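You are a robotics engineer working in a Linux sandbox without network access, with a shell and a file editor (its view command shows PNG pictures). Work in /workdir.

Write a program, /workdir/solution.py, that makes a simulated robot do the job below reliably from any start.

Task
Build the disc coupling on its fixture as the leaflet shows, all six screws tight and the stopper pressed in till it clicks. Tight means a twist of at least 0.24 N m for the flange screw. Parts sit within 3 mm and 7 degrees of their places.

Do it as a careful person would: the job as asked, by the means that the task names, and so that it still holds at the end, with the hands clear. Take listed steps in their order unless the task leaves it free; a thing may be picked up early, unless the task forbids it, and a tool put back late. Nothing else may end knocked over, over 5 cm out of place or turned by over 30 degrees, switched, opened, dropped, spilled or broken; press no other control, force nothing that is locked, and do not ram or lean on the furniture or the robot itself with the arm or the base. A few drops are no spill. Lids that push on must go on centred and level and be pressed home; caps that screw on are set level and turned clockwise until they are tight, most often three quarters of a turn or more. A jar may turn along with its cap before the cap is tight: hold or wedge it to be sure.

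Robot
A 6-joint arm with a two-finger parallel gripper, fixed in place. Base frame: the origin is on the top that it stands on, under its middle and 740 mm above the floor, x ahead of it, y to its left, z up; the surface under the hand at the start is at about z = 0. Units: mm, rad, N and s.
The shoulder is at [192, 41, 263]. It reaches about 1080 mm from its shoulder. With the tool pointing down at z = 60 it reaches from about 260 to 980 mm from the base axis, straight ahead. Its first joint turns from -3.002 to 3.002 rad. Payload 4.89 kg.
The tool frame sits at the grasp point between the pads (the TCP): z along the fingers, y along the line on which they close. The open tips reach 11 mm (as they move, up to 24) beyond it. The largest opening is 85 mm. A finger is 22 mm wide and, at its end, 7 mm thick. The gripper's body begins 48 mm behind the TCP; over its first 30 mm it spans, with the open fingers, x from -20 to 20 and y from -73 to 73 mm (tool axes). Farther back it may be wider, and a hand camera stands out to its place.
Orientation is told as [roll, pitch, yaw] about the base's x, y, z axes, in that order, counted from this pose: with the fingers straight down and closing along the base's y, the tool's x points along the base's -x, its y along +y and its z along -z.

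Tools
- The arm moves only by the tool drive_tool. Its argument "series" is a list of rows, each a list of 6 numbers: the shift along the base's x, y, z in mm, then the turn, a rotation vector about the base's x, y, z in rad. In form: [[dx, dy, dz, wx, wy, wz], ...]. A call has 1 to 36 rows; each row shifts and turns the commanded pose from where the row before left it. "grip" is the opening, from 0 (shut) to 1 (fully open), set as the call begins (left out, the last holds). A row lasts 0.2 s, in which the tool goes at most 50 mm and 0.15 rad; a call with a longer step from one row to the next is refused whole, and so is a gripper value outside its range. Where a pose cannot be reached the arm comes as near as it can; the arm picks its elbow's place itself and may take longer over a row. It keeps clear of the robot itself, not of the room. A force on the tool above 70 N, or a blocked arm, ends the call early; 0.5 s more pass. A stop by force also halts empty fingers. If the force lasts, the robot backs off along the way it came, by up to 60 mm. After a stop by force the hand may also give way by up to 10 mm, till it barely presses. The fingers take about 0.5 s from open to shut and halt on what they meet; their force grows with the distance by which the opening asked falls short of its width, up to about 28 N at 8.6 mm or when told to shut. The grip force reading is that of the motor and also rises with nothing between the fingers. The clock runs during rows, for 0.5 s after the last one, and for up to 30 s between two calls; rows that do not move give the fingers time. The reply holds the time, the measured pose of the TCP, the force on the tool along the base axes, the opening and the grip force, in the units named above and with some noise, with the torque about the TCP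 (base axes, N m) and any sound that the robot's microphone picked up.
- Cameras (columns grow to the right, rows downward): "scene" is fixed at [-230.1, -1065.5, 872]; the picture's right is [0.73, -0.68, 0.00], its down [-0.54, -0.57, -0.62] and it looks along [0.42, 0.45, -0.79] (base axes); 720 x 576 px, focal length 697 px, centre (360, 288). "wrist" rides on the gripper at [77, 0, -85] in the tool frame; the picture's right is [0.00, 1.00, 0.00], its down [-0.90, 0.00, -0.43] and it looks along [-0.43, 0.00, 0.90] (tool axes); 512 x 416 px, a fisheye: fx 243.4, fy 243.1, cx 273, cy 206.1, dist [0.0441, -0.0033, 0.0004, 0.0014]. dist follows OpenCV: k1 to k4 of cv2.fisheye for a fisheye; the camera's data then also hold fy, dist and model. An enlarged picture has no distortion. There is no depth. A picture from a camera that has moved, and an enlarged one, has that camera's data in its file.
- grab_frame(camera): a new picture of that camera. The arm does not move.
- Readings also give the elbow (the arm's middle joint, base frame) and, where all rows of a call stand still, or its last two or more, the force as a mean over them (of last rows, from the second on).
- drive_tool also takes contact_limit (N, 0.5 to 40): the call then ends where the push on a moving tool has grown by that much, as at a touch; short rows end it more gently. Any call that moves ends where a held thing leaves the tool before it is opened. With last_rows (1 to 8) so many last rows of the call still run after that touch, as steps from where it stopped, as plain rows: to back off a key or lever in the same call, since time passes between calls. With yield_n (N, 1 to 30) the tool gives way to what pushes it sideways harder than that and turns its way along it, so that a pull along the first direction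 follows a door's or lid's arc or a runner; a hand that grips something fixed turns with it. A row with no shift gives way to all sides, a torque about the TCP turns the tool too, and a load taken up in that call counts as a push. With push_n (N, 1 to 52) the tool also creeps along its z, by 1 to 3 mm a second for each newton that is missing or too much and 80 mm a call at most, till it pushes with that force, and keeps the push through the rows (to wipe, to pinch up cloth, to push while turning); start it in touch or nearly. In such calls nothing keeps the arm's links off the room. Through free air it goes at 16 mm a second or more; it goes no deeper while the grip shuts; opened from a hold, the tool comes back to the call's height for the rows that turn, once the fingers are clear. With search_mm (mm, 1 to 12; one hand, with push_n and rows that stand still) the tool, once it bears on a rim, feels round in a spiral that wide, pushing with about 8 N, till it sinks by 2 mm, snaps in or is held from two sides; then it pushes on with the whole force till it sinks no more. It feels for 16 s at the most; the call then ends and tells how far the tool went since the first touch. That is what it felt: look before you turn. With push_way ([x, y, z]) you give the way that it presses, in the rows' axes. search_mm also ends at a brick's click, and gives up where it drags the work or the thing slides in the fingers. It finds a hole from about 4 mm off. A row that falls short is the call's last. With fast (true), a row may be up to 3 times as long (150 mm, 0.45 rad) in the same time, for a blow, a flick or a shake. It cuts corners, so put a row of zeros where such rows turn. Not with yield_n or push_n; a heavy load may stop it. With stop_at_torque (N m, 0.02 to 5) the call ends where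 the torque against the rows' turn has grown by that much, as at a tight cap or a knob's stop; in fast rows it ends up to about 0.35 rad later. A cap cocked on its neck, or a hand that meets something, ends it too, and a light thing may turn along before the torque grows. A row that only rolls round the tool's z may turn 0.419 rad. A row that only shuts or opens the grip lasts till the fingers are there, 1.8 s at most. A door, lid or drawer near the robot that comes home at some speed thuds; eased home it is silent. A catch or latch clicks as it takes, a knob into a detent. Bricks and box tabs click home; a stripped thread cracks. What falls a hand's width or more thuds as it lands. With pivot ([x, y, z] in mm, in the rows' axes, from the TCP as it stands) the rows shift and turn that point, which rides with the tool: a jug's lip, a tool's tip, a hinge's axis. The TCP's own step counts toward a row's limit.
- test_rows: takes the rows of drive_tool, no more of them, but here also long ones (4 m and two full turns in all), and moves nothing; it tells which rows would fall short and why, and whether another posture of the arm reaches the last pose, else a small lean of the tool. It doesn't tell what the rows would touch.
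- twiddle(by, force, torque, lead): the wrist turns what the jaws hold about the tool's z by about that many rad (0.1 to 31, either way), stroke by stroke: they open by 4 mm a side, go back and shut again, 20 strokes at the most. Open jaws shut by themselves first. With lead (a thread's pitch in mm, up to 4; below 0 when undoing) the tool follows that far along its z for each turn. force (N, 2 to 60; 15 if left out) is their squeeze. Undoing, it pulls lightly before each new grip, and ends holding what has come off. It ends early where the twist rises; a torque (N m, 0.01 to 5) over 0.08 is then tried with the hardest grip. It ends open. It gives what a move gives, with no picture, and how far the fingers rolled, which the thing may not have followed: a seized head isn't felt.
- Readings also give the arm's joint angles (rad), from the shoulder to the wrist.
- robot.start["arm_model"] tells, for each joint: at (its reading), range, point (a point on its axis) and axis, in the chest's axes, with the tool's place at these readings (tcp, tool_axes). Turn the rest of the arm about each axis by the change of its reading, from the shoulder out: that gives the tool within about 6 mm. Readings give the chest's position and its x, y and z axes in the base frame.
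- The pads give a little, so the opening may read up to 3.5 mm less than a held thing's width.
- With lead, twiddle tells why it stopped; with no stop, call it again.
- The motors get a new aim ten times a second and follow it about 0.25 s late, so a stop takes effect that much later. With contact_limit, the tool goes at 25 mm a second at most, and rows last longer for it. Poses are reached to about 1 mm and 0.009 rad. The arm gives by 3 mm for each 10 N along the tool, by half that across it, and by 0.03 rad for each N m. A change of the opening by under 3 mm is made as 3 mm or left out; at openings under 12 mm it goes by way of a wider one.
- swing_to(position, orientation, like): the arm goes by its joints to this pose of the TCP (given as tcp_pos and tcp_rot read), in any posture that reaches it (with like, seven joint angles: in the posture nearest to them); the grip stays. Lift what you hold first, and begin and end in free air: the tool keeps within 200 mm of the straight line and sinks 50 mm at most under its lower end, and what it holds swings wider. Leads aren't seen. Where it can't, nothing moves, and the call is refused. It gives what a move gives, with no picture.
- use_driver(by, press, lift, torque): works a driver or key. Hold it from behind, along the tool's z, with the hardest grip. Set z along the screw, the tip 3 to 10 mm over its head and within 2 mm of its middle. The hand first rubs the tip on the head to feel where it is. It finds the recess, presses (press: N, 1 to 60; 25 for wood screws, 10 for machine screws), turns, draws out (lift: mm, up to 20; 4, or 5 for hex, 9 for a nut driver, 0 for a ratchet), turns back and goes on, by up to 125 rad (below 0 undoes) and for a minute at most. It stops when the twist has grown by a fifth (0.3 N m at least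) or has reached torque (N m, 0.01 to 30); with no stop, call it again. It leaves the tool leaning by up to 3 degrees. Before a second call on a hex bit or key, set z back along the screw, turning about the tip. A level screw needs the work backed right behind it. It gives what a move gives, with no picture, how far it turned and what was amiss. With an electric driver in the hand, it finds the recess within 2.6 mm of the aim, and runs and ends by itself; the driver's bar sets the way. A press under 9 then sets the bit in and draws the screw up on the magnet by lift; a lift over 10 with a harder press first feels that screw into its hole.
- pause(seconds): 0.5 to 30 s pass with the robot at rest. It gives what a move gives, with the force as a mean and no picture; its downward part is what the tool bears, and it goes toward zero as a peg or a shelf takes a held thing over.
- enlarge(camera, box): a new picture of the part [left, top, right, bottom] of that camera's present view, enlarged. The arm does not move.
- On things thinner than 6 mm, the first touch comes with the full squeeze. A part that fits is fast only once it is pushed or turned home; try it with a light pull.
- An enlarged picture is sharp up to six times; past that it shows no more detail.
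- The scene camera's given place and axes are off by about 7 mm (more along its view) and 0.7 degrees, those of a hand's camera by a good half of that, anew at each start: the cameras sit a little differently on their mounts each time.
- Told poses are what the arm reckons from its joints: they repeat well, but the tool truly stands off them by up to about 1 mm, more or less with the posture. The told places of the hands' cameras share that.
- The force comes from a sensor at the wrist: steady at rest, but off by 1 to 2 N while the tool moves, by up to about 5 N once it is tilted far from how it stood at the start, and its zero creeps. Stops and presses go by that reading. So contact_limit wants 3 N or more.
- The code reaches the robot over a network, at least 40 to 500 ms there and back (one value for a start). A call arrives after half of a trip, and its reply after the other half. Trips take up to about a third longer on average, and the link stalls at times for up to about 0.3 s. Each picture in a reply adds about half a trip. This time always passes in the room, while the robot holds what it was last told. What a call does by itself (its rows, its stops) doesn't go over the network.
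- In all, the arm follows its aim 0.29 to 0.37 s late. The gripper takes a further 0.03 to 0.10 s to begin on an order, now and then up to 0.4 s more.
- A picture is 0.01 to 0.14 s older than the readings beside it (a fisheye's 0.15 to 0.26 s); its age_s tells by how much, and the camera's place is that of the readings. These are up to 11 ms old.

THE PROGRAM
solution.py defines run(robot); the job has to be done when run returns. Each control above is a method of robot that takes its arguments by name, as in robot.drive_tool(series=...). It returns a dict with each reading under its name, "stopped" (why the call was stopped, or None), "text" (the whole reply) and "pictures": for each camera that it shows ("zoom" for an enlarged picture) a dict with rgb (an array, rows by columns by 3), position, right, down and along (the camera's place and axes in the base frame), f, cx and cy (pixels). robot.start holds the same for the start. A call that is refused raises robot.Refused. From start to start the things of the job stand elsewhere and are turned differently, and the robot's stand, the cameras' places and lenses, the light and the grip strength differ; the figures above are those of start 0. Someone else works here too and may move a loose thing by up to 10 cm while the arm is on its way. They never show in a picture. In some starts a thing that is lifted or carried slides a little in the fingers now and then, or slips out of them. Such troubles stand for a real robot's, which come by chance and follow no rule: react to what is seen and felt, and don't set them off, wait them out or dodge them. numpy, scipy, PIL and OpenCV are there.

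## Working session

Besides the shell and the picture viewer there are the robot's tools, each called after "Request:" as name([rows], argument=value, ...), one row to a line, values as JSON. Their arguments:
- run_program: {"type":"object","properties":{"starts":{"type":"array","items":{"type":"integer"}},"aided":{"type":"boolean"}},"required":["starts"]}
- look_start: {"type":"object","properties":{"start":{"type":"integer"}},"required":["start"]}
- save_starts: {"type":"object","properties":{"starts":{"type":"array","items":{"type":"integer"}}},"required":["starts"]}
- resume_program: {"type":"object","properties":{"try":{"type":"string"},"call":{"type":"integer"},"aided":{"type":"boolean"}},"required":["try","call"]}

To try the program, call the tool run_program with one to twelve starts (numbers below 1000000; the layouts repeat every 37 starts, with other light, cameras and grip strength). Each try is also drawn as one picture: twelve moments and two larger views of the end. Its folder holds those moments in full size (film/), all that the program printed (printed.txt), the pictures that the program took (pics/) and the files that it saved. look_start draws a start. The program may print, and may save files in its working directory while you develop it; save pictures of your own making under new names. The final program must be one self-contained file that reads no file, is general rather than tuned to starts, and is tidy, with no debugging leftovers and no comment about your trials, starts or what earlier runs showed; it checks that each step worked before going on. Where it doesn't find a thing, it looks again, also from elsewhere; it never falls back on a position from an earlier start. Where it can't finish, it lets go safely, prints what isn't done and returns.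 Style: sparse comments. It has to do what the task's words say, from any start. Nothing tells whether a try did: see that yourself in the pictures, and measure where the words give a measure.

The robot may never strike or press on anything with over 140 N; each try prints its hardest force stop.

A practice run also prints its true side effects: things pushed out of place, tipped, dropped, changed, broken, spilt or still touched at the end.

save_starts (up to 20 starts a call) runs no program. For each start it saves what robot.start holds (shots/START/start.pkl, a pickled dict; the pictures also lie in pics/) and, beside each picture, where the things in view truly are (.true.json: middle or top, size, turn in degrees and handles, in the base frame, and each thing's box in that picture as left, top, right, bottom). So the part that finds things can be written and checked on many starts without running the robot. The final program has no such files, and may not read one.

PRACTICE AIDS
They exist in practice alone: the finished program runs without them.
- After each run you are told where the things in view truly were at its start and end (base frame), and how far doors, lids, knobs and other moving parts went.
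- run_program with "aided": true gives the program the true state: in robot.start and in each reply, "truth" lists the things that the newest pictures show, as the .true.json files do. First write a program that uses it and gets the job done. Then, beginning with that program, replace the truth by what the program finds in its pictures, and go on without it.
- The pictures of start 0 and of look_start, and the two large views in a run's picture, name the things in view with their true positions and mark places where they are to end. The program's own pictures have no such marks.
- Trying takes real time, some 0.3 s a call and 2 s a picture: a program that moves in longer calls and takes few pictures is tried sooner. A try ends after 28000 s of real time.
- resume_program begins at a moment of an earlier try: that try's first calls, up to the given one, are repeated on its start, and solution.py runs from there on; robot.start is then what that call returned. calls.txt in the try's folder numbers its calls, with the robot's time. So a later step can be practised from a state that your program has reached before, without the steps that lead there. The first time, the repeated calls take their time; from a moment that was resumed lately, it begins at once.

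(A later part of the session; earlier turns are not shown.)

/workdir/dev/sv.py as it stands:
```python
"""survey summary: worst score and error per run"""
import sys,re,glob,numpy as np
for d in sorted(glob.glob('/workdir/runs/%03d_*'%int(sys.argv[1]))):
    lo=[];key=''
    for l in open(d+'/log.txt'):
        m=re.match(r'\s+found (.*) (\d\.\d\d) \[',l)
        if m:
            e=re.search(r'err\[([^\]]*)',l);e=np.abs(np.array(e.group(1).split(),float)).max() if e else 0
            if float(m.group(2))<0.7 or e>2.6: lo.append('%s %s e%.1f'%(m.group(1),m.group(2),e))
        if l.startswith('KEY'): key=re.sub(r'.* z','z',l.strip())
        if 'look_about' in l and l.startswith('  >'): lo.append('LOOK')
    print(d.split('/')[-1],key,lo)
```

```bash
cd /workdir/dev; cat mock.py mk.sh flt.sh st.py tap.py build.sh only_survey.py sub.py
```

```text
from lib import *
import lib,traceback
class Mock:
    Refused=KeyError
    def __init__(s,st):
        s.start=st;s.T=tool(st);s.w=85.1;s.t=0;s.job=None;s.pend=0
    def reply(s,stopped=None):
        f=solve_arm(s.T);q=f[0] if f else np.zeros(6)
        return dict(tcp_pos=s.T[:3,3],tcp_rot=Rotation.from_matrix(s.T[:3,:3]@DOWN).as_euler('xyz'),width=s.w,contact_force=[0,0,0],torque=[0,0,0],text='heard: snap',stopped=stopped,**{'joint angles':list(q)})
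    def drive_tool(s,series,grip=None,**k):
        for r in series:
            r=np.array(r);pure=norm(r[:3])==0 and abs(abs(unit(r[3:])@s.T[:3,2])-1)<1e-3
            assert norm(r[:3])<=50 and norm(r[3:])<=(0.419 if pure else 0.15),r
            s.T=nudged(s.T,r)
            if not reachable(s.T): print('   UNREACH',pp(s.T),sys._getframe(2).f_code.co_name,sys._getframe(3).f_code.co_name)
        s.t+=0.2*len(series)+0.8
        if grip is not None: s.w=grip*85.1 if grip else s.pend
        return s.reply()
class MJ(Job):
    def survey(s):
        s.things+=s.given;s.built.append(s.things[0]);s.room=Room(Grid(s.things[0].T,5.),s.H,s.things);s.leave_start()
    def look(s,t): pass
    def look_about(s,p,views=()):
        for t in s.loose(*KIT):
            if norm(t.middle-p)<1:
                print('   ',t.kind,pp(inv(s.things[0].T)@t.T),'r',norm((t.middle-FIRST_AXIS)[:2]),'spots',len(s.room.free_spots(t,3)))
                for c,g in sorted([(s.room.grip_cost(t,g)[0],g) for g in grips(t,True) if why(s.room,g.tool,(),())!='reach'],key=lambda x:x[0])[:7]: print('     %.0f lean %.0f w%.0f'%(c,np.degrees(lean_of(g.tool)),g.width),why(s.room,g.tool,(g.width,g.opening),(t,)))
        raise Trouble('look_about')
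    def refit(s,t,l,T=None): return (t.T if T is None else T),0.9
    def check_hold(s): return True
    def take(s,t,g):
        s.arm.robot.pend=g.width-.6;print('  take %s r%.0f tilt%.0f lean%.0f w%.0f c%.0f'%(t.kind,norm((t.middle-FIRST_AXIS)[:2]),np.degrees(tilt_of(t.T)),np.degrees(lean_of(g.tool)),g.width,s.room.grip_cost(t,g)[0]),end='');Job.take(s,t,g)
    def let_go(s,*a):
        print(' -> z%.0f lean%.0f'%((s.arm.T@s.hold)[2,3],np.degrees(lean_of(s.arm.T))));Job.let_go(s,*a)
    def stroke(s,screw,base,seat):
        if not(s.fetch_key() and s.sight_screw(screw,base,seat)): return False
        screw.T[2,3]-=4.2;return True
    def drag(s,t):
        f=None if s.room.can_grip(t,s.loose(*ENTRY)) else s.room.dragging(t)
        if f:
            way=unit(f[1]);ax=unit(t.T[:3,2]*[1,1,0]);print('  DRAG',t.kind,pp(inv(s.things[0].T)@t.T),'along %.2f'%(way@ax));s.go(shifted(f[0],UP*36),0)
            if t.kind=='screw': p=carry(t.T,UP*-33);t.T=frame(p+ax*(way@ax)*18)@flat(0,0,0,np.cross(ax,way)[2]*12/34)@frame(-p)@t.T
            else: t.T=shifted(t.T,way*18)
        return f is not None
    def press(s,*a): s.arm.robot.pend=0;return Job.press(s,*a)
for a in sys.argv[1:]:
    st,seed=(list(map(int,a.split(':')))+[0])[:2];t0=time.time()
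    D=[d for d in sorted(glob.glob('/workdir/runs/*/rec.pkl')) if int(d.split('start')[1].split('/')[0])%37==st and d.split('/')[3][:3]>='021']
    if D:
        RR=pickle.load(open(D[-1],'rb'));H=[r for r in RR if r['what']=='heights'][-1]['H'].astype(float);kn=[r for r in RR if r['what']=='state' and len(r['things'])>5][0]['things']
    else: m,kn,H=pickle.load(open('/workdir/runs/018_start%d/found2.pkl'%st,'rb'))
    R=Mock(pickle.load(open('/workdir/shots/%d/start.pkl'%st,'rb')));j=MJ(R);j.given=[Thing(*k) for k in kn];j.H=H
    if seed:
        rng=np.random.default_rng(seed);g=Grid(j.given[0].T,5.)
        for t in j.given: H[g.footprint(t,25)]=0
        for t in j.given[4:]:
            if t.middle[2]>20 or 1.4<tilt_of(t.T): continue
            for _ in range(50):
                T=frame(t.middle+heading(rng.uniform(0,7))*rng.uniform(0,100))@flat(0,0,0,rng.uniform(0,7))@frame(-t.middle)@t.T;n=Thing(t.kind,T);P=carry(T,t.shape.edges[:,:3])
                if all(o.distance(P).min()>8 and o.distance(n.middle[None])[0]>5 and norm(o.middle-n.middle)>40 for o in j.given if o is not t) and carry(inv(j.given[0].T),P)[:,0].min()>-195 and carry(inv(j.given[0].T),P)[:,1].min()>-310 and norm((n.middle-FIRST_AXIS)[:2])<1060: t.T=T;break
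    print('START',a)
    try: j.build();j.stand_clear();print('DONE',a,'robot %.0f s cpu %.0f'%(R.t,time.time()-t0))
    except Trouble as e: print('TROUBLE',a,e)
    except Exception: traceback.print_exc(file=sys.stdout)
export OMP_NUM_THREADS=1; n=$(( ($#+1)/2 )); python3 mock.py "${@:1:$n}" > /tmp/a.txt 2>&1 & python3 mock.py "${@:$((n+1))}" > /tmp/b.txt 2>&1; wait; cat /tmp/a.txt /tmp/b.txt > /tmp/m.txt
grep -vE "take (bush|thick|thin|disc|stopper).* lean(0|10|19|29) .*lean(0|10|19|20|29)$|take screw r[0-9]+ tilt78 .* z(59|6[0-5]|7[78]|8[0-3]) |take key" /tmp/m.txt | cut -c1-220
"""room from a recorded state"""
from rec import *
def load_state(run,n,who=None):
    R=rec(run);S=[r for r in R if r['what']=='state' and r['n']<=n and who in (None,r['who'])][-1]
    H=[r for r in R if r['what']=='heights'][-1]['H'].astype(float);S0=[r for r in R if r['what']=='state' and len(r['things'])>5][0]
    th=things(S0['things']);room=Room(Grid(th[0].T,5.),H,th)
    th[:]=things(S['things']);room.update();return S,room,th
def grips_why(room,t,k=8,skip=()):
    G=[(room.grip_cost(t,g,skip)[0],g) for g in grips(t,True)]
    print(t.kind,pp(inv(room.things[0].T)@t.T),'r%.0f'%norm((t.middle-FIRST_AXIS)[:2]),'n',len(G),'reach',sum(why(room,g.tool,(),())!='reach' for _,g in G))
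    for c,g in sorted([x for x in G if why(room,x[1].tool,(),())!='reach'],key=lambda x:x[0])[:k]: print('     %.0f lean %.0f w%.0f/%.0f'%(c,np.degrees(lean_of(g.tool)),g.width,g.opening),why(room,g.tool,(g.width,g.opening),(t,*skip)))


# ================================================================ development logging
import pickle, time, sys, traceback
np.set_printoptions(precision=2, suppress=True, linewidth=200)
LOGF = open('log.txt', 'w'); REC = []; JOB = []; TAP = []
def L(*a): print(*a, file=LOGF, flush=True)
def pp(T): return '%s y%.1f z%s' % (np.round(T[:3, 3], 1), np.degrees(yaw_of(T)), np.round(T[:3, 2], 3).tolist())
def who(skip=2):
    f, names = sys._getframe(skip), []
    while f is not None and f.f_code.co_name != 'build':
        n = f.f_code.co_name
        if n not in ('run', 'follow', 'persist', 'step', '<lambda>', '<listcomp>', 'wrapped', 'zoom', 'enlarge', 'call'): names.append(n)
        f = f.f_back
    return '>'.join(names[:4][::-1])
class Tap:
    def __init__(s, robot): s.r = robot; s.start = robot.start; s.Refused = robot.Refused; s.n = 0; s.truth = None; s.t = 0; s.cpu = time.process_time(); s.t0 = time.time()
    def __getattr__(s, name):
        def call(**k):
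            cpu = time.process_time() - s.cpu; t = time.time(); s.n += 1
            try: r = getattr(s.r, name)(**k)
            except s.Refused as e:
                L('#%d REFUSED' % s.n, who(), name, k, e); s.n -= 1; raise
            s.cpu = time.process_time(); s.t = r.get('time', s.t)
            if r.get('truth') and r.get('pictures'): s.truth = r['truth']
            opts = ' '.join('%s=%s' % (a, len(v) if a == 'series' else '%.2f' % v if isinstance(v, float) else v) for a, v in k.items())
            if 'tcp_pos' in r:
                extra = [l for l in r['text'].split('\n') if not l.startswith(('time', 'tcp_', 'contact_force', 'torque', 'width', 'gripper_f', 'joint', 'elbow', 'chest', 'mean force'))]
                L('#%d t%.0f %s [%s] %s j6 %.2f F%s T%s w%.1f g%.0f cpu%.1f dt%.1f %s' % (s.n, s.t, who(), opts, r['tcp_pos'], r['joint angles'][-1], r.get('mean force', r['contact_force']), r['torque'], r['width'], r['gripper_force'], cpu, time.time() - t, ' | '.join(extra)))
                REC.append(dict(what='move', n=s.n, args=k, reply={a: v for a, v in r.items() if a not in ('pictures', 'text', 'truth')}))
            else:
                L('#%d %s pic cpu%.1f' % (s.n, who(), cpu))
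                REC.append(dict(what='pic', n=s.n, who=who(), width=JOB[0].arm.width if JOB else 85.1, mount=JOB[0].arm.mount if JOB else None, truth=r.get('truth')))
            return r
        return call
TRUE_NAMES = {'thick hub': 'thick lobed hub', 'thin hub': 'thin lobed hub', 'disc': 'flex disc', 'bush': 'spacer bush', 'screw': 'flange screw', 'stopper': 'bore stopper'}
def versus(thing):
    c = [t for t in TAP[0].truth or [] if t['name'] == TRUE_NAMES.get(thing.kind)]
    if not c: return ''
    t = min(c, key=lambda t: norm(thing.middle - t['centre']))
    return 'err%s tilt%s' % (np.round(thing.middle - t['centre'], 1), t['tilt'])
def kept(things): return [(t.kind, t.T.copy()) for t in things if t.kind in SHAPES]
def state():
    j = JOB[0]
    return dict(things=kept(j.things), built=[j.things.index(t) for t in j.built if t in j.things], mount=j.arm.mount, held=j.things.index(j.held) if j.held in j.things else None,
                hold=j.hold, grip=j.grip and tuple(j.grip), aim=j.arm.aim, key_yaw=j.key_yaw, n=TAP[0].n)
def dump(): pickle.dump(REC, open('rec.pkl', 'wb'))
_refine, _fitted, _heights = refine, fitted, heights_seen
def refine(views, shapes, T, loose, blockers=(), *a, **k):
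    r = _refine(views, shapes, T, loose, blockers, *a, **k); name = sys._getframe(1).f_code.co_name
    if name == 'held_part': name = 'check_hold'
    if name not in ('fitted', 'key_fit'):
        L('    refine(%s) %s score %.2f moved %s %s %s' % (name, shapes[0].kind, r[1], np.round(gap(T, r[0])[:3], 2), np.round(gap(T, r[0])[3:], 3).tolist(), versus(Thing(shapes[0].kind, r[0]))))
        REC.append(dict(what='fit', who=name, n=TAP[0].n, kind=shapes[0].kind, T0=T, T=r[0], score=r[1], others=kept(blockers), loose=loose))
    return r
def fitted(views, kind, poses, reach, others, loose, *a, **k):
    r = _fitted(views, kind, poses, reach, others, loose, *a, **k); name = sys._getframe(1).f_code.co_name
    if name in ('fit_part', 'take_stock') or TAP[0].n and name not in ('best_rest', 'find'):
        T = poses[len(poses) // 2]
        L('    fitted(%s) %s score %.2f moved %s %s %s' % (name, kind, r[0], np.round(gap(T, r[1].T)[:3], 2), np.round(gap(T, r[1].T)[3:], 3).tolist(), versus(r[1])))
        REC.append(dict(what='fit', who=name, n=TAP[0].n, kind=kind, T0=T, T=r[1].T, score=r[0], others=kept(others), loose=loose))
    return r
_key_fit = key_fit
def key_fit(views, T, along, spread, others, *a):
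    r = _key_fit(views, T, along, spread, others, *a); name = sys._getframe(1).f_code.co_name
    if name == 'held_key': name = 'check_hold'
    if name in ('fit_key', 'check_hold'):
        if name == 'fit_key': L('    key_fit %.2f %s' % (r[0], pp(r[1].T)))
        else: L('    key_fit %.2f' % r[0])
        REC.append(dict(what='fit', who=name, n=TAP[0].n, kind='key', T0=T, T=r[1].T, score=r[0], others=kept(others), loose=spread))
    return r
_find = find
def find(kind, *a, **k):
    r = _find(kind, *a, **k)
    for score, t in r: L('    found %s %.2f %s %s' % (kind, score, pp(t.T), versus(t)))
    return r
def heights_seen(*a):
    H = _heights(*a); REC.append(dict(what='heights', H=H.astype(np.int16))); return H
def describe(v):
    if isinstance(v, Thing): return '<%s %s>' % (v.kind, pp(v.T))
    if isinstance(v, Grip): return '<grip lean%.0f w%.0f/%.0f c%.0f>' % (np.degrees(lean_of(v.tool)), v.width, v.opening, v.cost)
    if isinstance(v, np.ndarray): return pp(v) if v.shape == (4, 4) else str(v)
    if isinstance(v, (list, tuple)): return '[%d]' % len(v)
    return '%.2f' % v if isinstance(v, float) else '' if callable(v) else str(v)
def trace(name):
    f = getattr(Job, name)
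    def wrapped(self, *a, **k):
        L('  > %s %s' % (name, ' '.join(describe(v) for v in a)))
        if name in ('persist', 'fetch', 'stroke', 'set_aside', 'look_about', 'move_key'): REC.append(dict(state(), what='state', who=name)); dump()
        try: r = f(self, *a, **k)
        except (Mishap, Trouble) as e:
            L('  < %s !! %s' % (name, e)); raise
        L('  < %s %s%s' % (name, describe(r), ' hold ' + pp(self.hold) if name in ('take', 'check_hold') else ''))
        return r
    setattr(Job, name, wrapped)
for _n in ('persist fetch take insert lower confirm set_down set_aside look_about check_hold stroke run_down wrench draw_key press move_key stow_key stands_upright drag').split():
    if hasattr(Job, _n): trace(_n)
_init = Job.__init__
def _job_init(self, robot): _init(self, robot); JOB.append(self)
Job.__init__ = _job_init
_run = run
def run(robot):
    TAP.append(Tap(robot))
    try: _run(TAP[0])
    except Exception: L(traceback.format_exc()); print(traceback.format_exc()[-700:])
    finally:
        if JOB: REC.append(dict(state(), what='state', who='end'))
        dump(); print('calls %d, robot %.0f s, real %.0f s' % (TAP[0].n, TAP[0].t, time.time() - TAP[0].t0))
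cd /workdir; cat src/*.py > solution.py; [ "$1" = final ] || cat dev/tap.py "$@" >> solution.py; python3 -m py_compile solution.py && wc -l solution.py


def _build(self):
    self.persist(lambda: self.room or self.survey() or True, 'looking over the table', 2)
    self.key_yaw = self.persist(lambda: [yaw_of(self.one('key').T)], 'finding the key')[0]
    L('KEY', pp(self.one('key').T), 'missing', self.missing())
Job.build = _build
Job.stand_clear = lambda self: None
def sub(f,a,b):
    f='/workdir/src/'+f;s=open(f).read();assert s.count(a)==1,(f,a,s.count(a));open(f,'w').write(s.replace(a,b))
```

```bash
cd /workdir; bash dev/build.sh dev/only_survey.py; cd dev; (nohup bash mk.sh 6 8 9 10 11 14 17 23 27 29 > /tmp/mk.log 2>&1 &); sleep 1; echo started
```

```text
2344 solution.py
started
```

Request:
run_program(starts=[55,56,57,58,59,61,62,63,68,69,70,71])

```text
start 55: the program ran to its end; ended at 51 s after 63 calls; force stops 0; side effects: none; picture: runs/023_start55/film.png
truly, at the start (base frame, mm): thick lobed hub middle [55.0, -539.0, 16.0], turned -163.0 degrees; flex disc middle [384.0, -603.0, 6.0], turned 14.0 degrees; thin lobed hub middle [296.0, -404.0, 16.0], turned -76.0 degrees; spacer bush middle [234.0, -872.0, 8.0], turned 165.0 degrees; spacer bush middle [409.0, -874.0, 8.0], turned 88.0 degrees; spacer bush middle [438.0, -737.0, 8.0], turned 26.0 degrees; spacer bush middle [102.0, -647.0, 8.0], turned -26.0 degrees; spacer bush middle [175.0, -623.0, 8.0], turned -87.0 degrees; spacer bush middle [261.0, -818.0, 8.0], turned -180.0 degrees; flange screw middle [113.0, -739.0, 7.0], turned -167.0 degrees; flange screw middle [223.0, -483.0, 7.0], turned 79.0 degrees; flange screw middle [299.0, -686.0, 7.0], turned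 -68.0 degrees; flange screw middle [200.0, -659.0, 7.0], turned -167.0 degrees; flange screw middle [462.0, -783.0, 7.0], turned 42.0 degrees; flange screw middle [260.0, -768.0, 7.0], turned -94.0 degrees; bore stopper middle [164.0, -776.0, 9.0], turned -168.0 degrees
truly, at the end (base frame, mm): thick lobed hub middle [55.0, -539.0, 16.0], turned -163.0 degrees; flex disc middle [384.0, -603.0, 6.0], turned 14.0 degrees; thin lobed hub middle [296.0, -404.0, 16.0], turned -76.0 degrees; spacer bush middle [234.0, -872.0, 8.0], turned 165.0 degrees; spacer bush middle [409.0, -874.0, 8.0], turned 88.0 degrees; spacer bush middle [438.0, -737.0, 8.0], turned 26.0 degrees; spacer bush middle [102.0, -647.0, 8.0], turned -26.0 degrees; spacer bush middle [175.0, -623.0, 8.0], turned -87.0 degrees; spacer bush middle [261.0, -818.0, 8.0], turned -180.0 degrees; flange screw middle [113.0, -739.0, 7.0], turned -167.0 degrees; flange screw middle [223.0, -483.0, 7.0], turned 79.0 degrees; flange screw middle [299.0, -686.0, 7.0], turned -68.0 degrees; flange screw middle [200.0, -659.0, 7.0], turned -167.0 degrees; flange screw middle [462.0, -783.0, 7.0], turned 42.0 degrees; flange screw middle [260.0, -768.0, 7.0], turned -94.0 degrees; bore stopper middle [164.0, -776.0, 9.0], turned -168.0 degrees
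The coupling is built.
calls 63, robot 51 s, real 183 s

start 56: the program ran to its end; ended at 59 s after 62 calls; force stops 0; side effects: none; picture: runs/023_start56/film.png
truly, at the start (base frame, mm): thick lobed hub middle [411.0, -238.0, 16.0], turned 150.0 degrees; flex disc middle [686.0, -198.0, 6.0], turned -45.0 degrees; thin lobed hub middle [496.0, -106.0, 16.0], turned 47.0 degrees; spacer bush middle [771.0, -219.0, 8.0], turned 36.0 degrees; spacer bush middle [894.0, -332.0, 8.0], turned 107.0 degrees; spacer bush middle [949.0, -423.0, 8.0], turned -32.0 degrees; spacer bush middle [574.0, -364.0, 8.0], turned -178.0 degrees; spacer bush middle [649.0, -388.0, 8.0], turned 40.0 degrees; spacer bush middle [504.0, -418.0, 8.0], turned -160.0 degrees; flange screw middle [631.0, -75.0, 7.0], turned -31.0 degrees; flange screw middle [743.0, -256.0, 7.0], turned -31.0 degrees; flange screw middle [574.0, -209.0, 7.0], turned -130.0 degrees; flange screw middle [723.0, -292.0, 7.0], turned -171.0 degrees; flange screw middle [754.0, -396.0, 7.0], turned 129.0 degrees; flange screw middle [587.0, -526.0, 7.0], turned -71.0 degrees; bore stopper middle [795.0, -568.0, 9.0], turned 42.0 degrees
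truly, at the end (base frame, mm): thick lobed hub middle [411.0, -238.0, 16.0], turned 150.0 degrees; flex disc middle [686.0, -198.0, 6.0], turned -45.0 degrees; thin lobed hub middle [496.0, -106.0, 16.0], turned 47.0 degrees; spacer bush middle [771.0, -219.0, 8.0], turned 36.0 degrees; spacer bush middle [894.0, -332.0, 8.0], turned 107.0 degrees; spacer bush middle [949.0, -423.0, 8.0], turned -32.0 degrees; spacer bush middle [574.0, -364.0, 8.0], turned -178.0 degrees; spacer bush middle [649.0, -388.0, 8.0], turned 40.0 degrees; spacer bush middle [504.0, -418.0, 8.0], turned -160.0 degrees; flange screw middle [631.0, -75.0, 7.0], turned -31.0 degrees; flange screw middle [743.0, -256.0, 7.0], turned -31.0 degrees; flange screw middle [574.0, -209.0, 7.0], turned -130.0 degrees; flange screw middle [723.0, -292.0, 7.0], turned -171.0 degrees; flange screw middle [754.0, -396.0, 7.0], turned 129.0 degrees; flange screw middle [587.0, -526.0, 7.0], turned -71.0 degrees; bore stopper middle [795.0, -568.0, 9.0], turned 42.0 degrees
The coupling is built.
calls 62, robot 58 s, real 181 s

start 57: the program ran to its end; ended at 81 s after 76 calls; force stops 0; side effects: none; picture: runs/023_start57/film.png
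truly, at the start (base frame, mm): thick lobed hub middle [210.0, -491.0, 16.0], turned 67.0 degrees; flex disc middle [321.0, -629.0, 6.0], turned -91.0 degrees; thin lobed hub middle [347.0, -446.0, 16.0], turned 106.0 degrees; spacer bush middle [233.0, -757.0, 8.0], turned -36.0 degrees; spacer bush middle [72.0, -741.0, 8.0], turned 73.0 degrees; spacer bush middle [392.0, -774.0, 8.0], turned 86.0 degrees; spacer bush middle [99.0, -597.0, 8.0], turned 133.0 degrees; spacer bush middle [391.0, -821.0, 8.0], turned 155.0 degrees; spacer bush middle [94.0, -821.0, 8.0], turned 116.0 degrees; flange screw middle [34.0, -885.0, 7.0], turned 173.0 degrees; flange screw middle [140.0, -793.0, 7.0], turned -179.0 degrees; flange screw middle [340.0, -536.0, 7.0], turned 50.0 degrees; flange screw middle [331.0, -703.0, 7.0], turned -164.0 degrees; flange screw middle [54.0, -970.0, 7.0], turned -173.0 degrees; flange screw middle [150.0, -639.0, 10.0], turned 156.0 degrees; bore stopper middle [325.0, -965.0, 9.0], turned -70.0 degrees
truly, at the end (base frame, mm): thick lobed hub middle [210.0, -491.0, 16.0], turned 67.0 degrees; flex disc middle [321.0, -629.0, 6.0], turned -91.0 degrees; thin lobed hub middle [347.0, -446.0, 16.0], turned 106.0 degrees; spacer bush middle [233.0, -757.0, 8.0], turned -36.0 degrees; spacer bush middle [72.0, -741.0, 8.0], turned 73.0 degrees; spacer bush middle [392.0, -774.0, 8.0], turned 86.0 degrees; spacer bush middle [99.0, -597.0, 8.0], turned 133.0 degrees; spacer bush middle [391.0, -821.0, 8.0], turned 155.0 degrees; spacer bush middle [94.0, -821.0, 8.0], turned 116.0 degrees; flange screw middle [34.0, -885.0, 7.0], turned 173.0 degrees; flange screw middle [140.0, -793.0, 7.0], turned -179.0 degrees; flange screw middle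 [340.0, -536.0, 7.0], turned 50.0 degrees; flange screw middle [331.0, -703.0, 7.0], turned -164.0 degrees; flange screw middle [54.0, -970.0, 7.0], turned -173.0 degrees; flange screw middle [150.0, -639.0, 10.0], turned 156.0 degrees; bore stopper middle [325.0, -965.0, 9.0], turned -70.0 degrees
The coupling is built.
calls 76, robot 81 s, real 250 s

start 58: the program ran to its end; ended at 53 s after 62 calls; force stops 0; side effects: none; picture: runs/023_start58/film.png
truly, at the start (base frame, mm): thick lobed hub middle [367.0, -192.0, 16.0], turned 131.0 degrees; flex disc middle [620.0, -116.0, 6.0], turned -44.0 degrees; thin lobed hub middle [543.0, -2.0, 16.0], turned -127.0 degrees; spacer bush middle [890.0, -517.0, 8.0], turned -177.0 degrees; spacer bush middle [770.0, -388.0, 8.0], turned 67.0 degrees; spacer bush middle [813.0, -179.0, 8.0], turned 153.0 degrees; spacer bush middle [706.0, -302.0, 8.0], turned -77.0 degrees; spacer bush middle [475.0, -460.0, 8.0], turned -117.0 degrees; spacer bush middle [475.0, -315.0, 8.0], turned 29.0 degrees; flange screw middle [699.0, -381.0, 7.0], turned 50.0 degrees; flange screw middle [606.0, -389.0, 7.0], turned -44.0 degrees; flange screw middle [508.0, -239.0, 7.0], turned 99.0 degrees; flange screw middle [760.0, -515.0, 7.0], turned 39.0 degrees; flange screw middle [595.0, -326.0, 7.0], turned -121.0 degrees; flange screw middle [948.0, -367.0, 7.0], turned -1.0 degrees; bore stopper middle [804.0, -545.0, 9.0], turned 136.0 degrees
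truly, at the end (base frame, mm): thick lobed hub middle [367.0, -192.0, 16.0], turned 131.0 degrees; flex disc middle [620.0, -116.0, 6.0], turned -44.0 degrees; thin lobed hub middle [543.0, -2.0, 16.0], turned -127.0 degrees; spacer bush middle [890.0, -517.0, 8.0], turned -177.0 degrees; spacer bush middle [770.0, -388.0, 8.0], turned 67.0 degrees; spacer bush middle [813.0, -179.0, 8.0], turned 153.0 degrees; spacer bush middle [706.0, -302.0, 8.0], turned -77.0 degrees; spacer bush middle [475.0, -460.0, 8.0], turned -117.0 degrees; spacer bush middle [475.0, -315.0, 8.0], turned 29.0 degrees; flange screw middle [699.0, -381.0, 7.0], turned 50.0 degrees; flange screw middle [606.0, -389.0, 7.0], turned -44.0 degrees; flange screw middle [508.0, -239.0, 7.0], turned 99.0 degrees; flange screw middle [760.0, -515.0, 7.0], turned 39.0 degrees; flange screw middle [595.0, -326.0, 7.0], turned -121.0 degrees; flange screw middle [948.0, -367.0, 7.0], turned -1.0 degrees; bore stopper middle [804.0, -545.0, 9.0], turned 136.0 degrees
The coupling is built.
calls 62, robot 53 s, real 182 s

start 59: the program ran to its end; ended at 44 s after 62 calls; force stops 0; side effects: none; picture: runs/023_start59/film.png
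truly, at the start (base frame, mm): thick lobed hub middle [129.0, -433.0, 16.0], turned 180.0 degrees; flex disc middle [314.0, -532.0, 6.0], turned -68.0 degrees; thin lobed hub middle [302.0, -358.0, 16.0], turned 100.0 degrees; spacer bush middle [207.0, -832.0, 8.0], turned 36.0 degrees; spacer bush middle [147.0, -537.0, 8.0], turned 84.0 degrees; spacer bush middle [55.0, -779.0, 8.0], turned -61.0 degrees; spacer bush middle [173.0, -898.0, 8.0], turned -131.0 degrees; spacer bush middle [22.0, -705.0, 8.0], turned 46.0 degrees; spacer bush middle [106.0, -590.0, 8.0], turned -96.0 degrees; flange screw middle [116.0, -827.0, 7.0], turned -52.0 degrees; flange screw middle [199.0, -698.0, 7.0], turned 109.0 degrees; flange screw middle [361.0, -877.0, 7.0], turned -97.0 degrees; flange screw middle [114.0, -642.0, 7.0], turned -164.0 degrees; flange screw middle [72.0, -539.0, 7.0], turned 121.0 degrees; flange screw middle [317.0, -665.0, 7.0], turned -86.0 degrees; bore stopper middle [401.0, -798.0, 9.0], turned -164.0 degrees
truly, at the end (base frame, mm): thick lobed hub middle [129.0, -433.0, 16.0], turned 180.0 degrees; flex disc middle [314.0, -532.0, 6.0], turned -68.0 degrees; thin lobed hub middle [302.0, -358.0, 16.0], turned 100.0 degrees; spacer bush middle [207.0, -832.0, 8.0], turned 36.0 degrees; spacer bush middle [147.0, -537.0, 8.0], turned 84.0 degrees; spacer bush middle [55.0, -779.0, 8.0], turned -61.0 degrees; spacer bush middle [173.0, -898.0, 8.0], turned -131.0 degrees; spacer bush middle [22.0, -705.0, 8.0], turned 46.0 degrees; spacer bush middle [106.0, -590.0, 8.0], turned -96.0 degrees; flange screw middle [116.0, -827.0, 7.0], turned -52.0 degrees; flange screw middle [199.0, -698.0, 7.0], turned 109.0 degrees; flange screw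 middle [361.0, -877.0, 7.0], turned -97.0 degrees; flange screw middle [114.0, -642.0, 7.0], turned -164.0 degrees; flange screw middle [72.0, -539.0, 7.0], turned 121.0 degrees; flange screw middle [317.0, -665.0, 7.0], turned -86.0 degrees; bore stopper middle [401.0, -798.0, 9.0], turned -164.0 degrees
The coupling is built.
calls 62, robot 44 s, real 140 s

start 61: the program ran to its end; ended at 71 s after 63 calls; force stops 0; side effects: none; picture: runs/023_start61/film.png
truly, at the start (base frame, mm): thick lobed hub middle [128.0, -502.0, 16.0], turned -36.0 degrees; flex disc middle [302.0, -330.0, 6.0], turned -80.0 degrees; thin lobed hub middle [386.0, -466.0, 16.0], turned -64.0 degrees; spacer bush middle [150.0, -648.0, 8.0], turned 180.0 degrees; spacer bush middle [226.0, -758.0, 8.0], turned 128.0 degrees; spacer bush middle [442.0, -685.0, 8.0], turned -106.0 degrees; spacer bush middle [272.0, -715.0, 8.0], turned -47.0 degrees; spacer bush middle [423.0, -882.0, 8.0], turned 52.0 degrees; spacer bush middle [174.0, -872.0, 8.0], turned -176.0 degrees; flange screw middle [134.0, -919.0, 7.0], turned -124.0 degrees; flange screw middle [392.0, -597.0, 7.0], turned -47.0 degrees; flange screw middle [208.0, -816.0, 7.0], turned -148.0 degrees; flange screw middle [182.0, -667.0, 7.0], turned 161.0 degrees; flange screw middle [108.0, -593.0, 7.0], turned 129.0 degrees; flange screw middle [62.0, -732.0, 7.0], turned 138.0 degrees; bore stopper middle [21.0, -632.0, 9.0], turned -91.0 degrees
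truly, at the end (base frame, mm): thick lobed hub middle [128.0, -502.0, 16.0], turned -36.0 degrees; flex disc middle [302.0, -330.0, 6.0], turned -80.0 degrees; thin lobed hub middle [386.0, -466.0, 16.0], turned -64.0 degrees; spacer bush middle [150.0, -648.0, 8.0], turned 180.0 degrees; spacer bush middle [226.0, -758.0, 8.0], turned 128.0 degrees; spacer bush middle [442.0, -685.0, 8.0], turned -106.0 degrees; spacer bush middle [272.0, -715.0, 8.0], turned -47.0 degrees; spacer bush middle [423.0, -882.0, 8.0], turned 52.0 degrees; spacer bush middle [174.0, -872.0, 8.0], turned -176.0 degrees; flange screw middle [134.0, -919.0, 7.0], turned -124.0 degrees; flange screw middle [392.0, -597.0, 7.0], turned -47.0 degrees; flange screw middle [208.0, -816.0, 7.0], turned -148.0 degrees; flange screw middle [182.0, -667.0, 7.0], turned 161.0 degrees; flange screw middle [108.0, -593.0, 7.0], turned 129.0 degrees; flange screw middle [62.0, -732.0, 7.0], turned 138.0 degrees; bore stopper middle [21.0, -632.0, 9.0], turned -91.0 degrees
The coupling is built.
calls 63, robot 70 s, real 152 s

start 62: the program ran to its end; ended at 50 s after 62 calls; force stops 0; side effects: none; picture: runs/023_start62/film.png
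truly, at the start (base frame, mm): thick lobed hub middle [300.0, -184.0, 16.0], turned 16.0 degrees; flex disc middle [683.0, -133.0, 6.0], turned 126.0 degrees; thin lobed hub middle [526.0, -75.0, 16.0], turned -35.0 degrees; spacer bush middle [635.0, -275.0, 8.0], turned -97.0 degrees; spacer bush middle [620.0, -14.0, 8.0], turned 118.0 degrees; spacer bush middle [694.0, -402.0, 8.0], turned 46.0 degrees; spacer bush middle [446.0, -351.0, 8.0], turned -41.0 degrees; spacer bush middle [575.0, -370.0, 8.0], turned 58.0 degrees; spacer bush middle [557.0, -486.0, 8.0], turned -75.0 degrees; flange screw middle [727.0, -431.0, 7.0], turned 130.0 degrees; flange screw middle [804.0, -526.0, 7.0], turned -108.0 degrees; flange screw middle [535.0, -305.0, 7.0], turned 134.0 degrees; flange screw middle [472.0, -164.0, 7.0], turned -132.0 degrees; flange screw middle [607.0, -130.0, 7.0], turned -73.0 degrees; flange screw middle [788.0, -372.0, 7.0], turned 79.0 degrees; bore stopper middle [631.0, -486.0, 9.0], turned 61.0 degrees
truly, at the end (base frame, mm): thick lobed hub middle [300.0, -184.0, 16.0], turned 16.0 degrees; flex disc middle [683.0, -133.0, 6.0], turned 126.0 degrees; thin lobed hub middle [526.0, -75.0, 16.0], turned -35.0 degrees; spacer bush middle [635.0, -275.0, 8.0], turned -97.0 degrees; spacer bush middle [620.0, -14.0, 8.0], turned 118.0 degrees; spacer bush middle [694.0, -402.0, 8.0], turned 46.0 degrees; spacer bush middle [446.0, -351.0, 8.0], turned -41.0 degrees; spacer bush middle [575.0, -370.0, 8.0], turned 58.0 degrees; spacer bush middle [557.0, -486.0, 8.0], turned -75.0 degrees; flange screw middle [727.0, -431.0, 7.0], turned 130.0 degrees; flange screw middle [804.0, -526.0, 7.0], turned -108.0 degrees; flange screw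 middle [535.0, -305.0, 7.0], turned 134.0 degrees; flange screw middle [472.0, -164.0, 7.0], turned -132.0 degrees; flange screw middle [607.0, -130.0, 7.0], turned -73.0 degrees; flange screw middle [788.0, -372.0, 7.0], turned 79.0 degrees; bore stopper middle [631.0, -486.0, 9.0], turned 61.0 degrees
The coupling is built.
calls 62, robot 50 s, real 205 s

start 63: the program ran to its end; ended at 44 s after 62 calls; force stops 0; side effects: none; picture: runs/023_start63/film.png
truly, at the start (base frame, mm): thick lobed hub middle [304.0, -190.0, 16.0], turned -31.0 degrees; flex disc middle [512.0, -88.0, 7.0], turned 30.0 degrees; thin lobed hub middle [377.0, 49.0, 16.0], turned 31.0 degrees; spacer bush middle [565.0, -532.0, 8.0], turned -73.0 degrees; spacer bush middle [406.0, -256.0, 8.0], turned -76.0 degrees; spacer bush middle [622.0, -293.0, 8.0], turned -59.0 degrees; spacer bush middle [514.0, -410.0, 8.0], turned -137.0 degrees; spacer bush middle [579.0, -365.0, 8.0], turned 100.0 degrees; spacer bush middle [659.0, -470.0, 8.0], turned 51.0 degrees; flange screw middle [610.0, -164.0, 7.0], turned -133.0 degrees; flange screw middle [854.0, -319.0, 7.0], turned 30.0 degrees; flange screw middle [447.0, -328.0, 7.0], turned -170.0 degrees; flange screw middle [552.0, -484.0, 7.0], turned -96.0 degrees; flange screw middle [704.0, -158.0, 7.0], turned -63.0 degrees; flange screw middle [762.0, -207.0, 7.0], turned 86.0 degrees; bore stopper middle [849.0, -255.0, 9.0], turned -64.0 degrees
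truly, at the end (base frame, mm): thick lobed hub middle [304.0, -190.0, 16.0], turned -31.0 degrees; flex disc middle [512.0, -88.0, 7.0], turned 30.0 degrees; thin lobed hub middle [377.0, 49.0, 16.0], turned 31.0 degrees; spacer bush middle [565.0, -532.0, 8.0], turned -73.0 degrees; spacer bush middle [406.0, -256.0, 8.0], turned -76.0 degrees; spacer bush middle [622.0, -293.0, 8.0], turned -59.0 degrees; spacer bush middle [514.0, -410.0, 8.0], turned -137.0 degrees; spacer bush middle [579.0, -365.0, 8.0], turned 100.0 degrees; spacer bush middle [659.0, -470.0, 8.0], turned 51.0 degrees; flange screw middle [610.0, -164.0, 7.0], turned -133.0 degrees; flange screw middle [854.0, -319.0, 7.0], turned 30.0 degrees; flange screw middle [447.0, -328.0, 7.0], turned -170.0 degrees; flange screw middle [552.0, -484.0, 7.0], turned -96.0 degrees; flange screw middle [704.0, -158.0, 7.0], turned -63.0 degrees; flange screw middle [762.0, -207.0, 7.0], turned 86.0 degrees; bore stopper middle [849.0, -255.0, 9.0], turned -64.0 degrees
The coupling is built.
calls 62, robot 44 s, real 156 s

start 68: the program ran to its end; ended at 43 s after 62 calls; force stops 0; side effects: none; picture: runs/023_start68/film.png
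truly, at the start (base frame, mm): thick lobed hub middle [181.0, -273.0, 16.0], turned 138.0 degrees; flex disc middle [322.0, -375.0, 6.0], turned -179.0 degrees; thin lobed hub middle [351.0, -243.0, 16.0], turned -95.0 degrees; spacer bush middle [178.0, -565.0, 8.0], turned -44.0 degrees; spacer bush middle [9.0, -574.0, 8.0], turned 10.0 degrees; spacer bush middle [399.0, -425.0, 8.0], turned -1.0 degrees; spacer bush middle [279.0, -637.0, 8.0], turned 141.0 degrees; spacer bush middle [181.0, -672.0, 8.0], turned 39.0 degrees; spacer bush middle [149.0, -774.0, 8.0], turned 32.0 degrees; flange screw middle [101.0, -818.0, 7.0], turned -120.0 degrees; flange screw middle [54.0, -532.0, 7.0], turned -170.0 degrees; flange screw middle [133.0, -609.0, 7.0], turned 84.0 degrees; flange screw middle [116.0, -527.0, 7.0], turned 92.0 degrees; flange screw middle [226.0, -703.0, 7.0], turned 144.0 degrees; flange screw middle [363.0, -540.0, 7.0], turned -39.0 degrees; bore stopper middle [450.0, -655.0, 9.0], turned -132.0 degrees
truly, at the end (base frame, mm): thick lobed hub middle [181.0, -273.0, 16.0], turned 138.0 degrees; flex disc middle [322.0, -375.0, 6.0], turned -179.0 degrees; thin lobed hub middle [351.0, -243.0, 16.0], turned -95.0 degrees; spacer bush middle [178.0, -565.0, 8.0], turned -44.0 degrees; spacer bush middle [9.0, -574.0, 8.0], turned 10.0 degrees; spacer bush middle [399.0, -425.0, 8.0], turned -1.0 degrees; spacer bush middle [279.0, -637.0, 8.0], turned 141.0 degrees; spacer bush middle [181.0, -672.0, 8.0], turned 39.0 degrees; spacer bush middle [149.0, -774.0, 8.0], turned 32.0 degrees; flange screw middle [101.0, -818.0, 7.0], turned -120.0 degrees; flange screw middle [54.0, -532.0, 7.0], turned -170.0 degrees; flange screw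 middle [133.0, -609.0, 7.0], turned 84.0 degrees; flange screw middle [116.0, -527.0, 7.0], turned 92.0 degrees; flange screw middle [226.0, -703.0, 7.0], turned 144.0 degrees; flange screw middle [363.0, -540.0, 7.0], turned -39.0 degrees; bore stopper middle [450.0, -655.0, 9.0], turned -132.0 degrees
The coupling is built.
calls 62, robot 43 s, real 146 s

start 69: the program ran to its end; ended at 71 s after 62 calls; force stops 0; side effects: none; picture: runs/023_start69/film.png
truly, at the start (base frame, mm): thick lobed hub middle [145.0, -338.0, 16.0], turned -101.0 degrees; flex disc middle [324.0, -615.0, 6.0], turned -114.0 degrees; thin lobed hub middle [316.0, -385.0, 16.0], turned -167.0 degrees; spacer bush middle [134.0, -529.0, 8.0], turned 117.0 degrees; spacer bush middle [194.0, -870.0, 8.0], turned 63.0 degrees; spacer bush middle [77.0, -567.0, 8.0], turned 162.0 degrees; spacer bush middle [57.0, -514.0, 8.0], turned -162.0 degrees; spacer bush middle [214.0, -701.0, 8.0], turned 168.0 degrees; spacer bush middle [86.0, -901.0, 8.0], turned 148.0 degrees; flange screw middle [244.0, -493.0, 7.0], turned -167.0 degrees; flange screw middle [176.0, -829.0, 7.0], turned 161.0 degrees; flange screw middle [27.0, -739.0, 7.0], turned 178.0 degrees; flange screw middle [171.0, -483.0, 7.0], turned -146.0 degrees; flange screw middle [393.0, -785.0, 7.0], turned 43.0 degrees; flange screw middle [147.0, -744.0, 7.0], turned 52.0 degrees; bore stopper middle [115.0, -649.0, 9.0], turned 19.0 degrees
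truly, at the end (base frame, mm): thick lobed hub middle [145.0, -338.0, 16.0], turned -101.0 degrees; flex disc middle [324.0, -615.0, 6.0], turned -114.0 degrees; thin lobed hub middle [316.0, -385.0, 16.0], turned -167.0 degrees; spacer bush middle [134.0, -529.0, 8.0], turned 117.0 degrees; spacer bush middle [194.0, -870.0, 8.0], turned 63.0 degrees; spacer bush middle [77.0, -567.0, 8.0], turned 162.0 degrees; spacer bush middle [57.0, -514.0, 8.0], turned -162.0 degrees; spacer bush middle [214.0, -701.0, 8.0], turned 168.0 degrees; spacer bush middle [86.0, -901.0, 8.0], turned 148.0 degrees; flange screw middle [244.0, -493.0, 7.0], turned -167.0 degrees; flange screw middle [176.0, -829.0, 7.0], turned 161.0 degrees; flange screw middle [27.0, -739.0, 7.0], turned 178.0 degrees; flange screw middle [171.0, -483.0, 7.0], turned -146.0 degrees; flange screw middle [393.0, -785.0, 7.0], turned 43.0 degrees; flange screw middle [147.0, -744.0, 7.0], turned 52.0 degrees; bore stopper middle [115.0, -649.0, 9.0], turned 19.0 degrees
The coupling is built.
calls 62, robot 70 s, real 196 s

start 70: the program ran to its end; ended at 64 s after 63 calls; force stops 0; side effects: none; picture: runs/023_start70/film.png
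truly, at the start (base frame, mm): thick lobed hub middle [342.0, -405.0, 16.0], turned -58.0 degrees; flex disc middle [5.0, -577.0, 6.0], turned 31.0 degrees; thin lobed hub middle [341.0, -230.0, 16.0], turned 156.0 degrees; spacer bush middle [104.0, -532.0, 8.0], turned -13.0 degrees; spacer bush middle [174.0, -388.0, 8.0], turned -18.0 degrees; spacer bush middle [101.0, -581.0, 8.0], turned -129.0 degrees; spacer bush middle [189.0, -736.0, 8.0], turned -88.0 degrees; spacer bush middle [397.0, -548.0, 8.0], turned -103.0 degrees; spacer bush middle [368.0, -761.0, 8.0], turned -44.0 degrees; flange screw middle [183.0, -847.0, 7.0], turned -82.0 degrees; flange screw middle [384.0, -693.0, 7.0], turned -107.0 degrees; flange screw middle [180.0, -640.0, 7.0], turned -51.0 degrees; flange screw middle [168.0, -330.0, 7.0], turned 97.0 degrees; flange screw middle [257.0, -576.0, 7.0], turned -9.0 degrees; flange screw middle [334.0, -521.0, 7.0], turned 157.0 degrees; bore stopper middle [115.0, -735.0, 9.0], turned 30.0 degrees
truly, at the end (base frame, mm): thick lobed hub middle [342.0, -405.0, 16.0], turned -58.0 degrees; flex disc middle [5.0, -577.0, 6.0], turned 31.0 degrees; thin lobed hub middle [341.0, -230.0, 16.0], turned 156.0 degrees; spacer bush middle [104.0, -532.0, 8.0], turned -13.0 degrees; spacer bush middle [174.0, -388.0, 8.0], turned -18.0 degrees; spacer bush middle [101.0, -581.0, 8.0], turned -129.0 degrees; spacer bush middle [189.0, -736.0, 8.0], turned -88.0 degrees; spacer bush middle [397.0, -548.0, 8.0], turned -103.0 degrees; spacer bush middle [368.0, -761.0, 8.0], turned -44.0 degrees; flange screw middle [183.0, -847.0, 7.0], turned -82.0 degrees; flange screw middle [384.0, -693.0, 7.0], turned -107.0 degrees; flange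 screw middle [180.0, -640.0, 7.0], turned -51.0 degrees; flange screw middle [168.0, -330.0, 7.0], turned 97.0 degrees; flange screw middle [257.0, -576.0, 7.0], turned -9.0 degrees; flange screw middle [334.0, -521.0, 7.0], turned 157.0 degrees; bore stopper middle [115.0, -735.0, 9.0], turned 30.0 degrees
The coupling is built.
calls 63, robot 64 s, real 158 s

start 71: the program ran to its end; ended at 46 s after 62 calls; force stops 0; side effects: none; picture: runs/023_start71/film.png
truly, at the start (base frame, mm): thick lobed hub middle [314.0, -248.0, 16.0], turned -144.0 degrees; flex disc middle [604.0, -134.0, 6.0], turned 124.0 degrees; thin lobed hub middle [384.0, 41.0, 16.0], turned -95.0 degrees; spacer bush middle [576.0, -472.0, 8.0], turned 68.0 degrees; spacer bush middle [667.0, -415.0, 8.0], turned 157.0 degrees; spacer bush middle [697.0, -558.0, 8.0], turned 54.0 degrees; spacer bush middle [450.0, -338.0, 8.0], turned -93.0 degrees; spacer bush middle [470.0, -288.0, 8.0], turned 98.0 degrees; spacer bush middle [521.0, -428.0, 8.0], turned 60.0 degrees; flange screw middle [425.0, -303.0, 7.0], turned -110.0 degrees; flange screw middle [741.0, -189.0, 7.0], turned -5.0 degrees; flange screw middle [647.0, -323.0, 7.0], turned -58.0 degrees; flange screw middle [559.0, -345.0, 7.0], turned -17.0 degrees; flange screw middle [425.0, -421.0, 7.0], turned -171.0 degrees; flange screw middle [797.0, -268.0, 7.0], turned 172.0 degrees; bore stopper middle [586.0, -265.0, 9.0], turned 123.0 degrees
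truly, at the end (base frame, mm): thick lobed hub middle [314.0, -248.0, 16.0], turned -144.0 degrees; flex disc middle [604.0, -134.0, 6.0], turned 124.0 degrees; thin lobed hub middle [384.0, 41.0, 16.0], turned -95.0 degrees; spacer bush middle [576.0, -472.0, 8.0], turned 68.0 degrees; spacer bush middle [667.0, -415.0, 8.0], turned 157.0 degrees; spacer bush middle [697.0, -558.0, 8.0], turned 54.0 degrees; spacer bush middle [450.0, -338.0, 8.0], turned -93.0 degrees; spacer bush middle [470.0, -288.0, 8.0], turned 98.0 degrees; spacer bush middle [521.0, -428.0, 8.0], turned 60.0 degrees; flange screw middle [425.0, -303.0, 7.0], turned -110.0 degrees; flange screw middle [741.0, -189.0, 7.0], turned -5.0 degrees; flange screw middle [647.0, -323.0, 7.0], turned -58.0 degrees; flange screw middle [559.0, -345.0, 7.0], turned -17.0 degrees; flange screw middle [425.0, -421.0, 7.0], turned -171.0 degrees; flange screw middle [797.0, -268.0, 7.0], turned 172.0 degrees; bore stopper middle [586.0, -265.0, 9.0], turned 123.0 degrees
The coupling is built.
calls 62, robot 45 s, real 152 s
```

```bash
cd /workdir/dev; python3 sv.py 23 | cut -c1-250; cat /tmp/mk.log; cat /tmp/a.txt /tmp/b.txt | grep -E "START|DONE|TROUBLE|DRAG|UNREACH"
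```

```text
023_start55 z[-0.017, 0.008, 1.0] missing {} []
023_start56 z[0.01, 0.001, 1.0] missing {} ['bush 0.67 e0.0']
023_start57 z[-0.0, -0.004, 1.0] missing {} ['rack 0.64 e0.0', 'bush 0.68 e0.0', 'LOOK', 'screw 0.43 e0.0']
023_start58 z[-0.01, -0.0, 1.0] missing {} ['bush 0.63 e0.0']
023_start59 z[0.006, -0.004, 1.0] missing {} []
023_start61 z[0.0, -0.004, 1.0] missing {} []
023_start62 z[0.001, -0.002, 1.0] missing {} ['rack 0.61 e0.0', 'thick hub 0.64 e0.0']
023_start63 z[0.003, -0.007, 1.0] missing {} ['screw 0.65 e0.0']
023_start68 z[-0.017, 0.002, 1.0] missing {} []
023_start69 z[-0.004, 0.007, 1.0] missing {} []
023_start70 z[-0.005, 0.004, 1.0] missing {} []
023_start71 z[-0.001, 0.002, 1.0] missing {} ['bush 0.66 e0.0']
```

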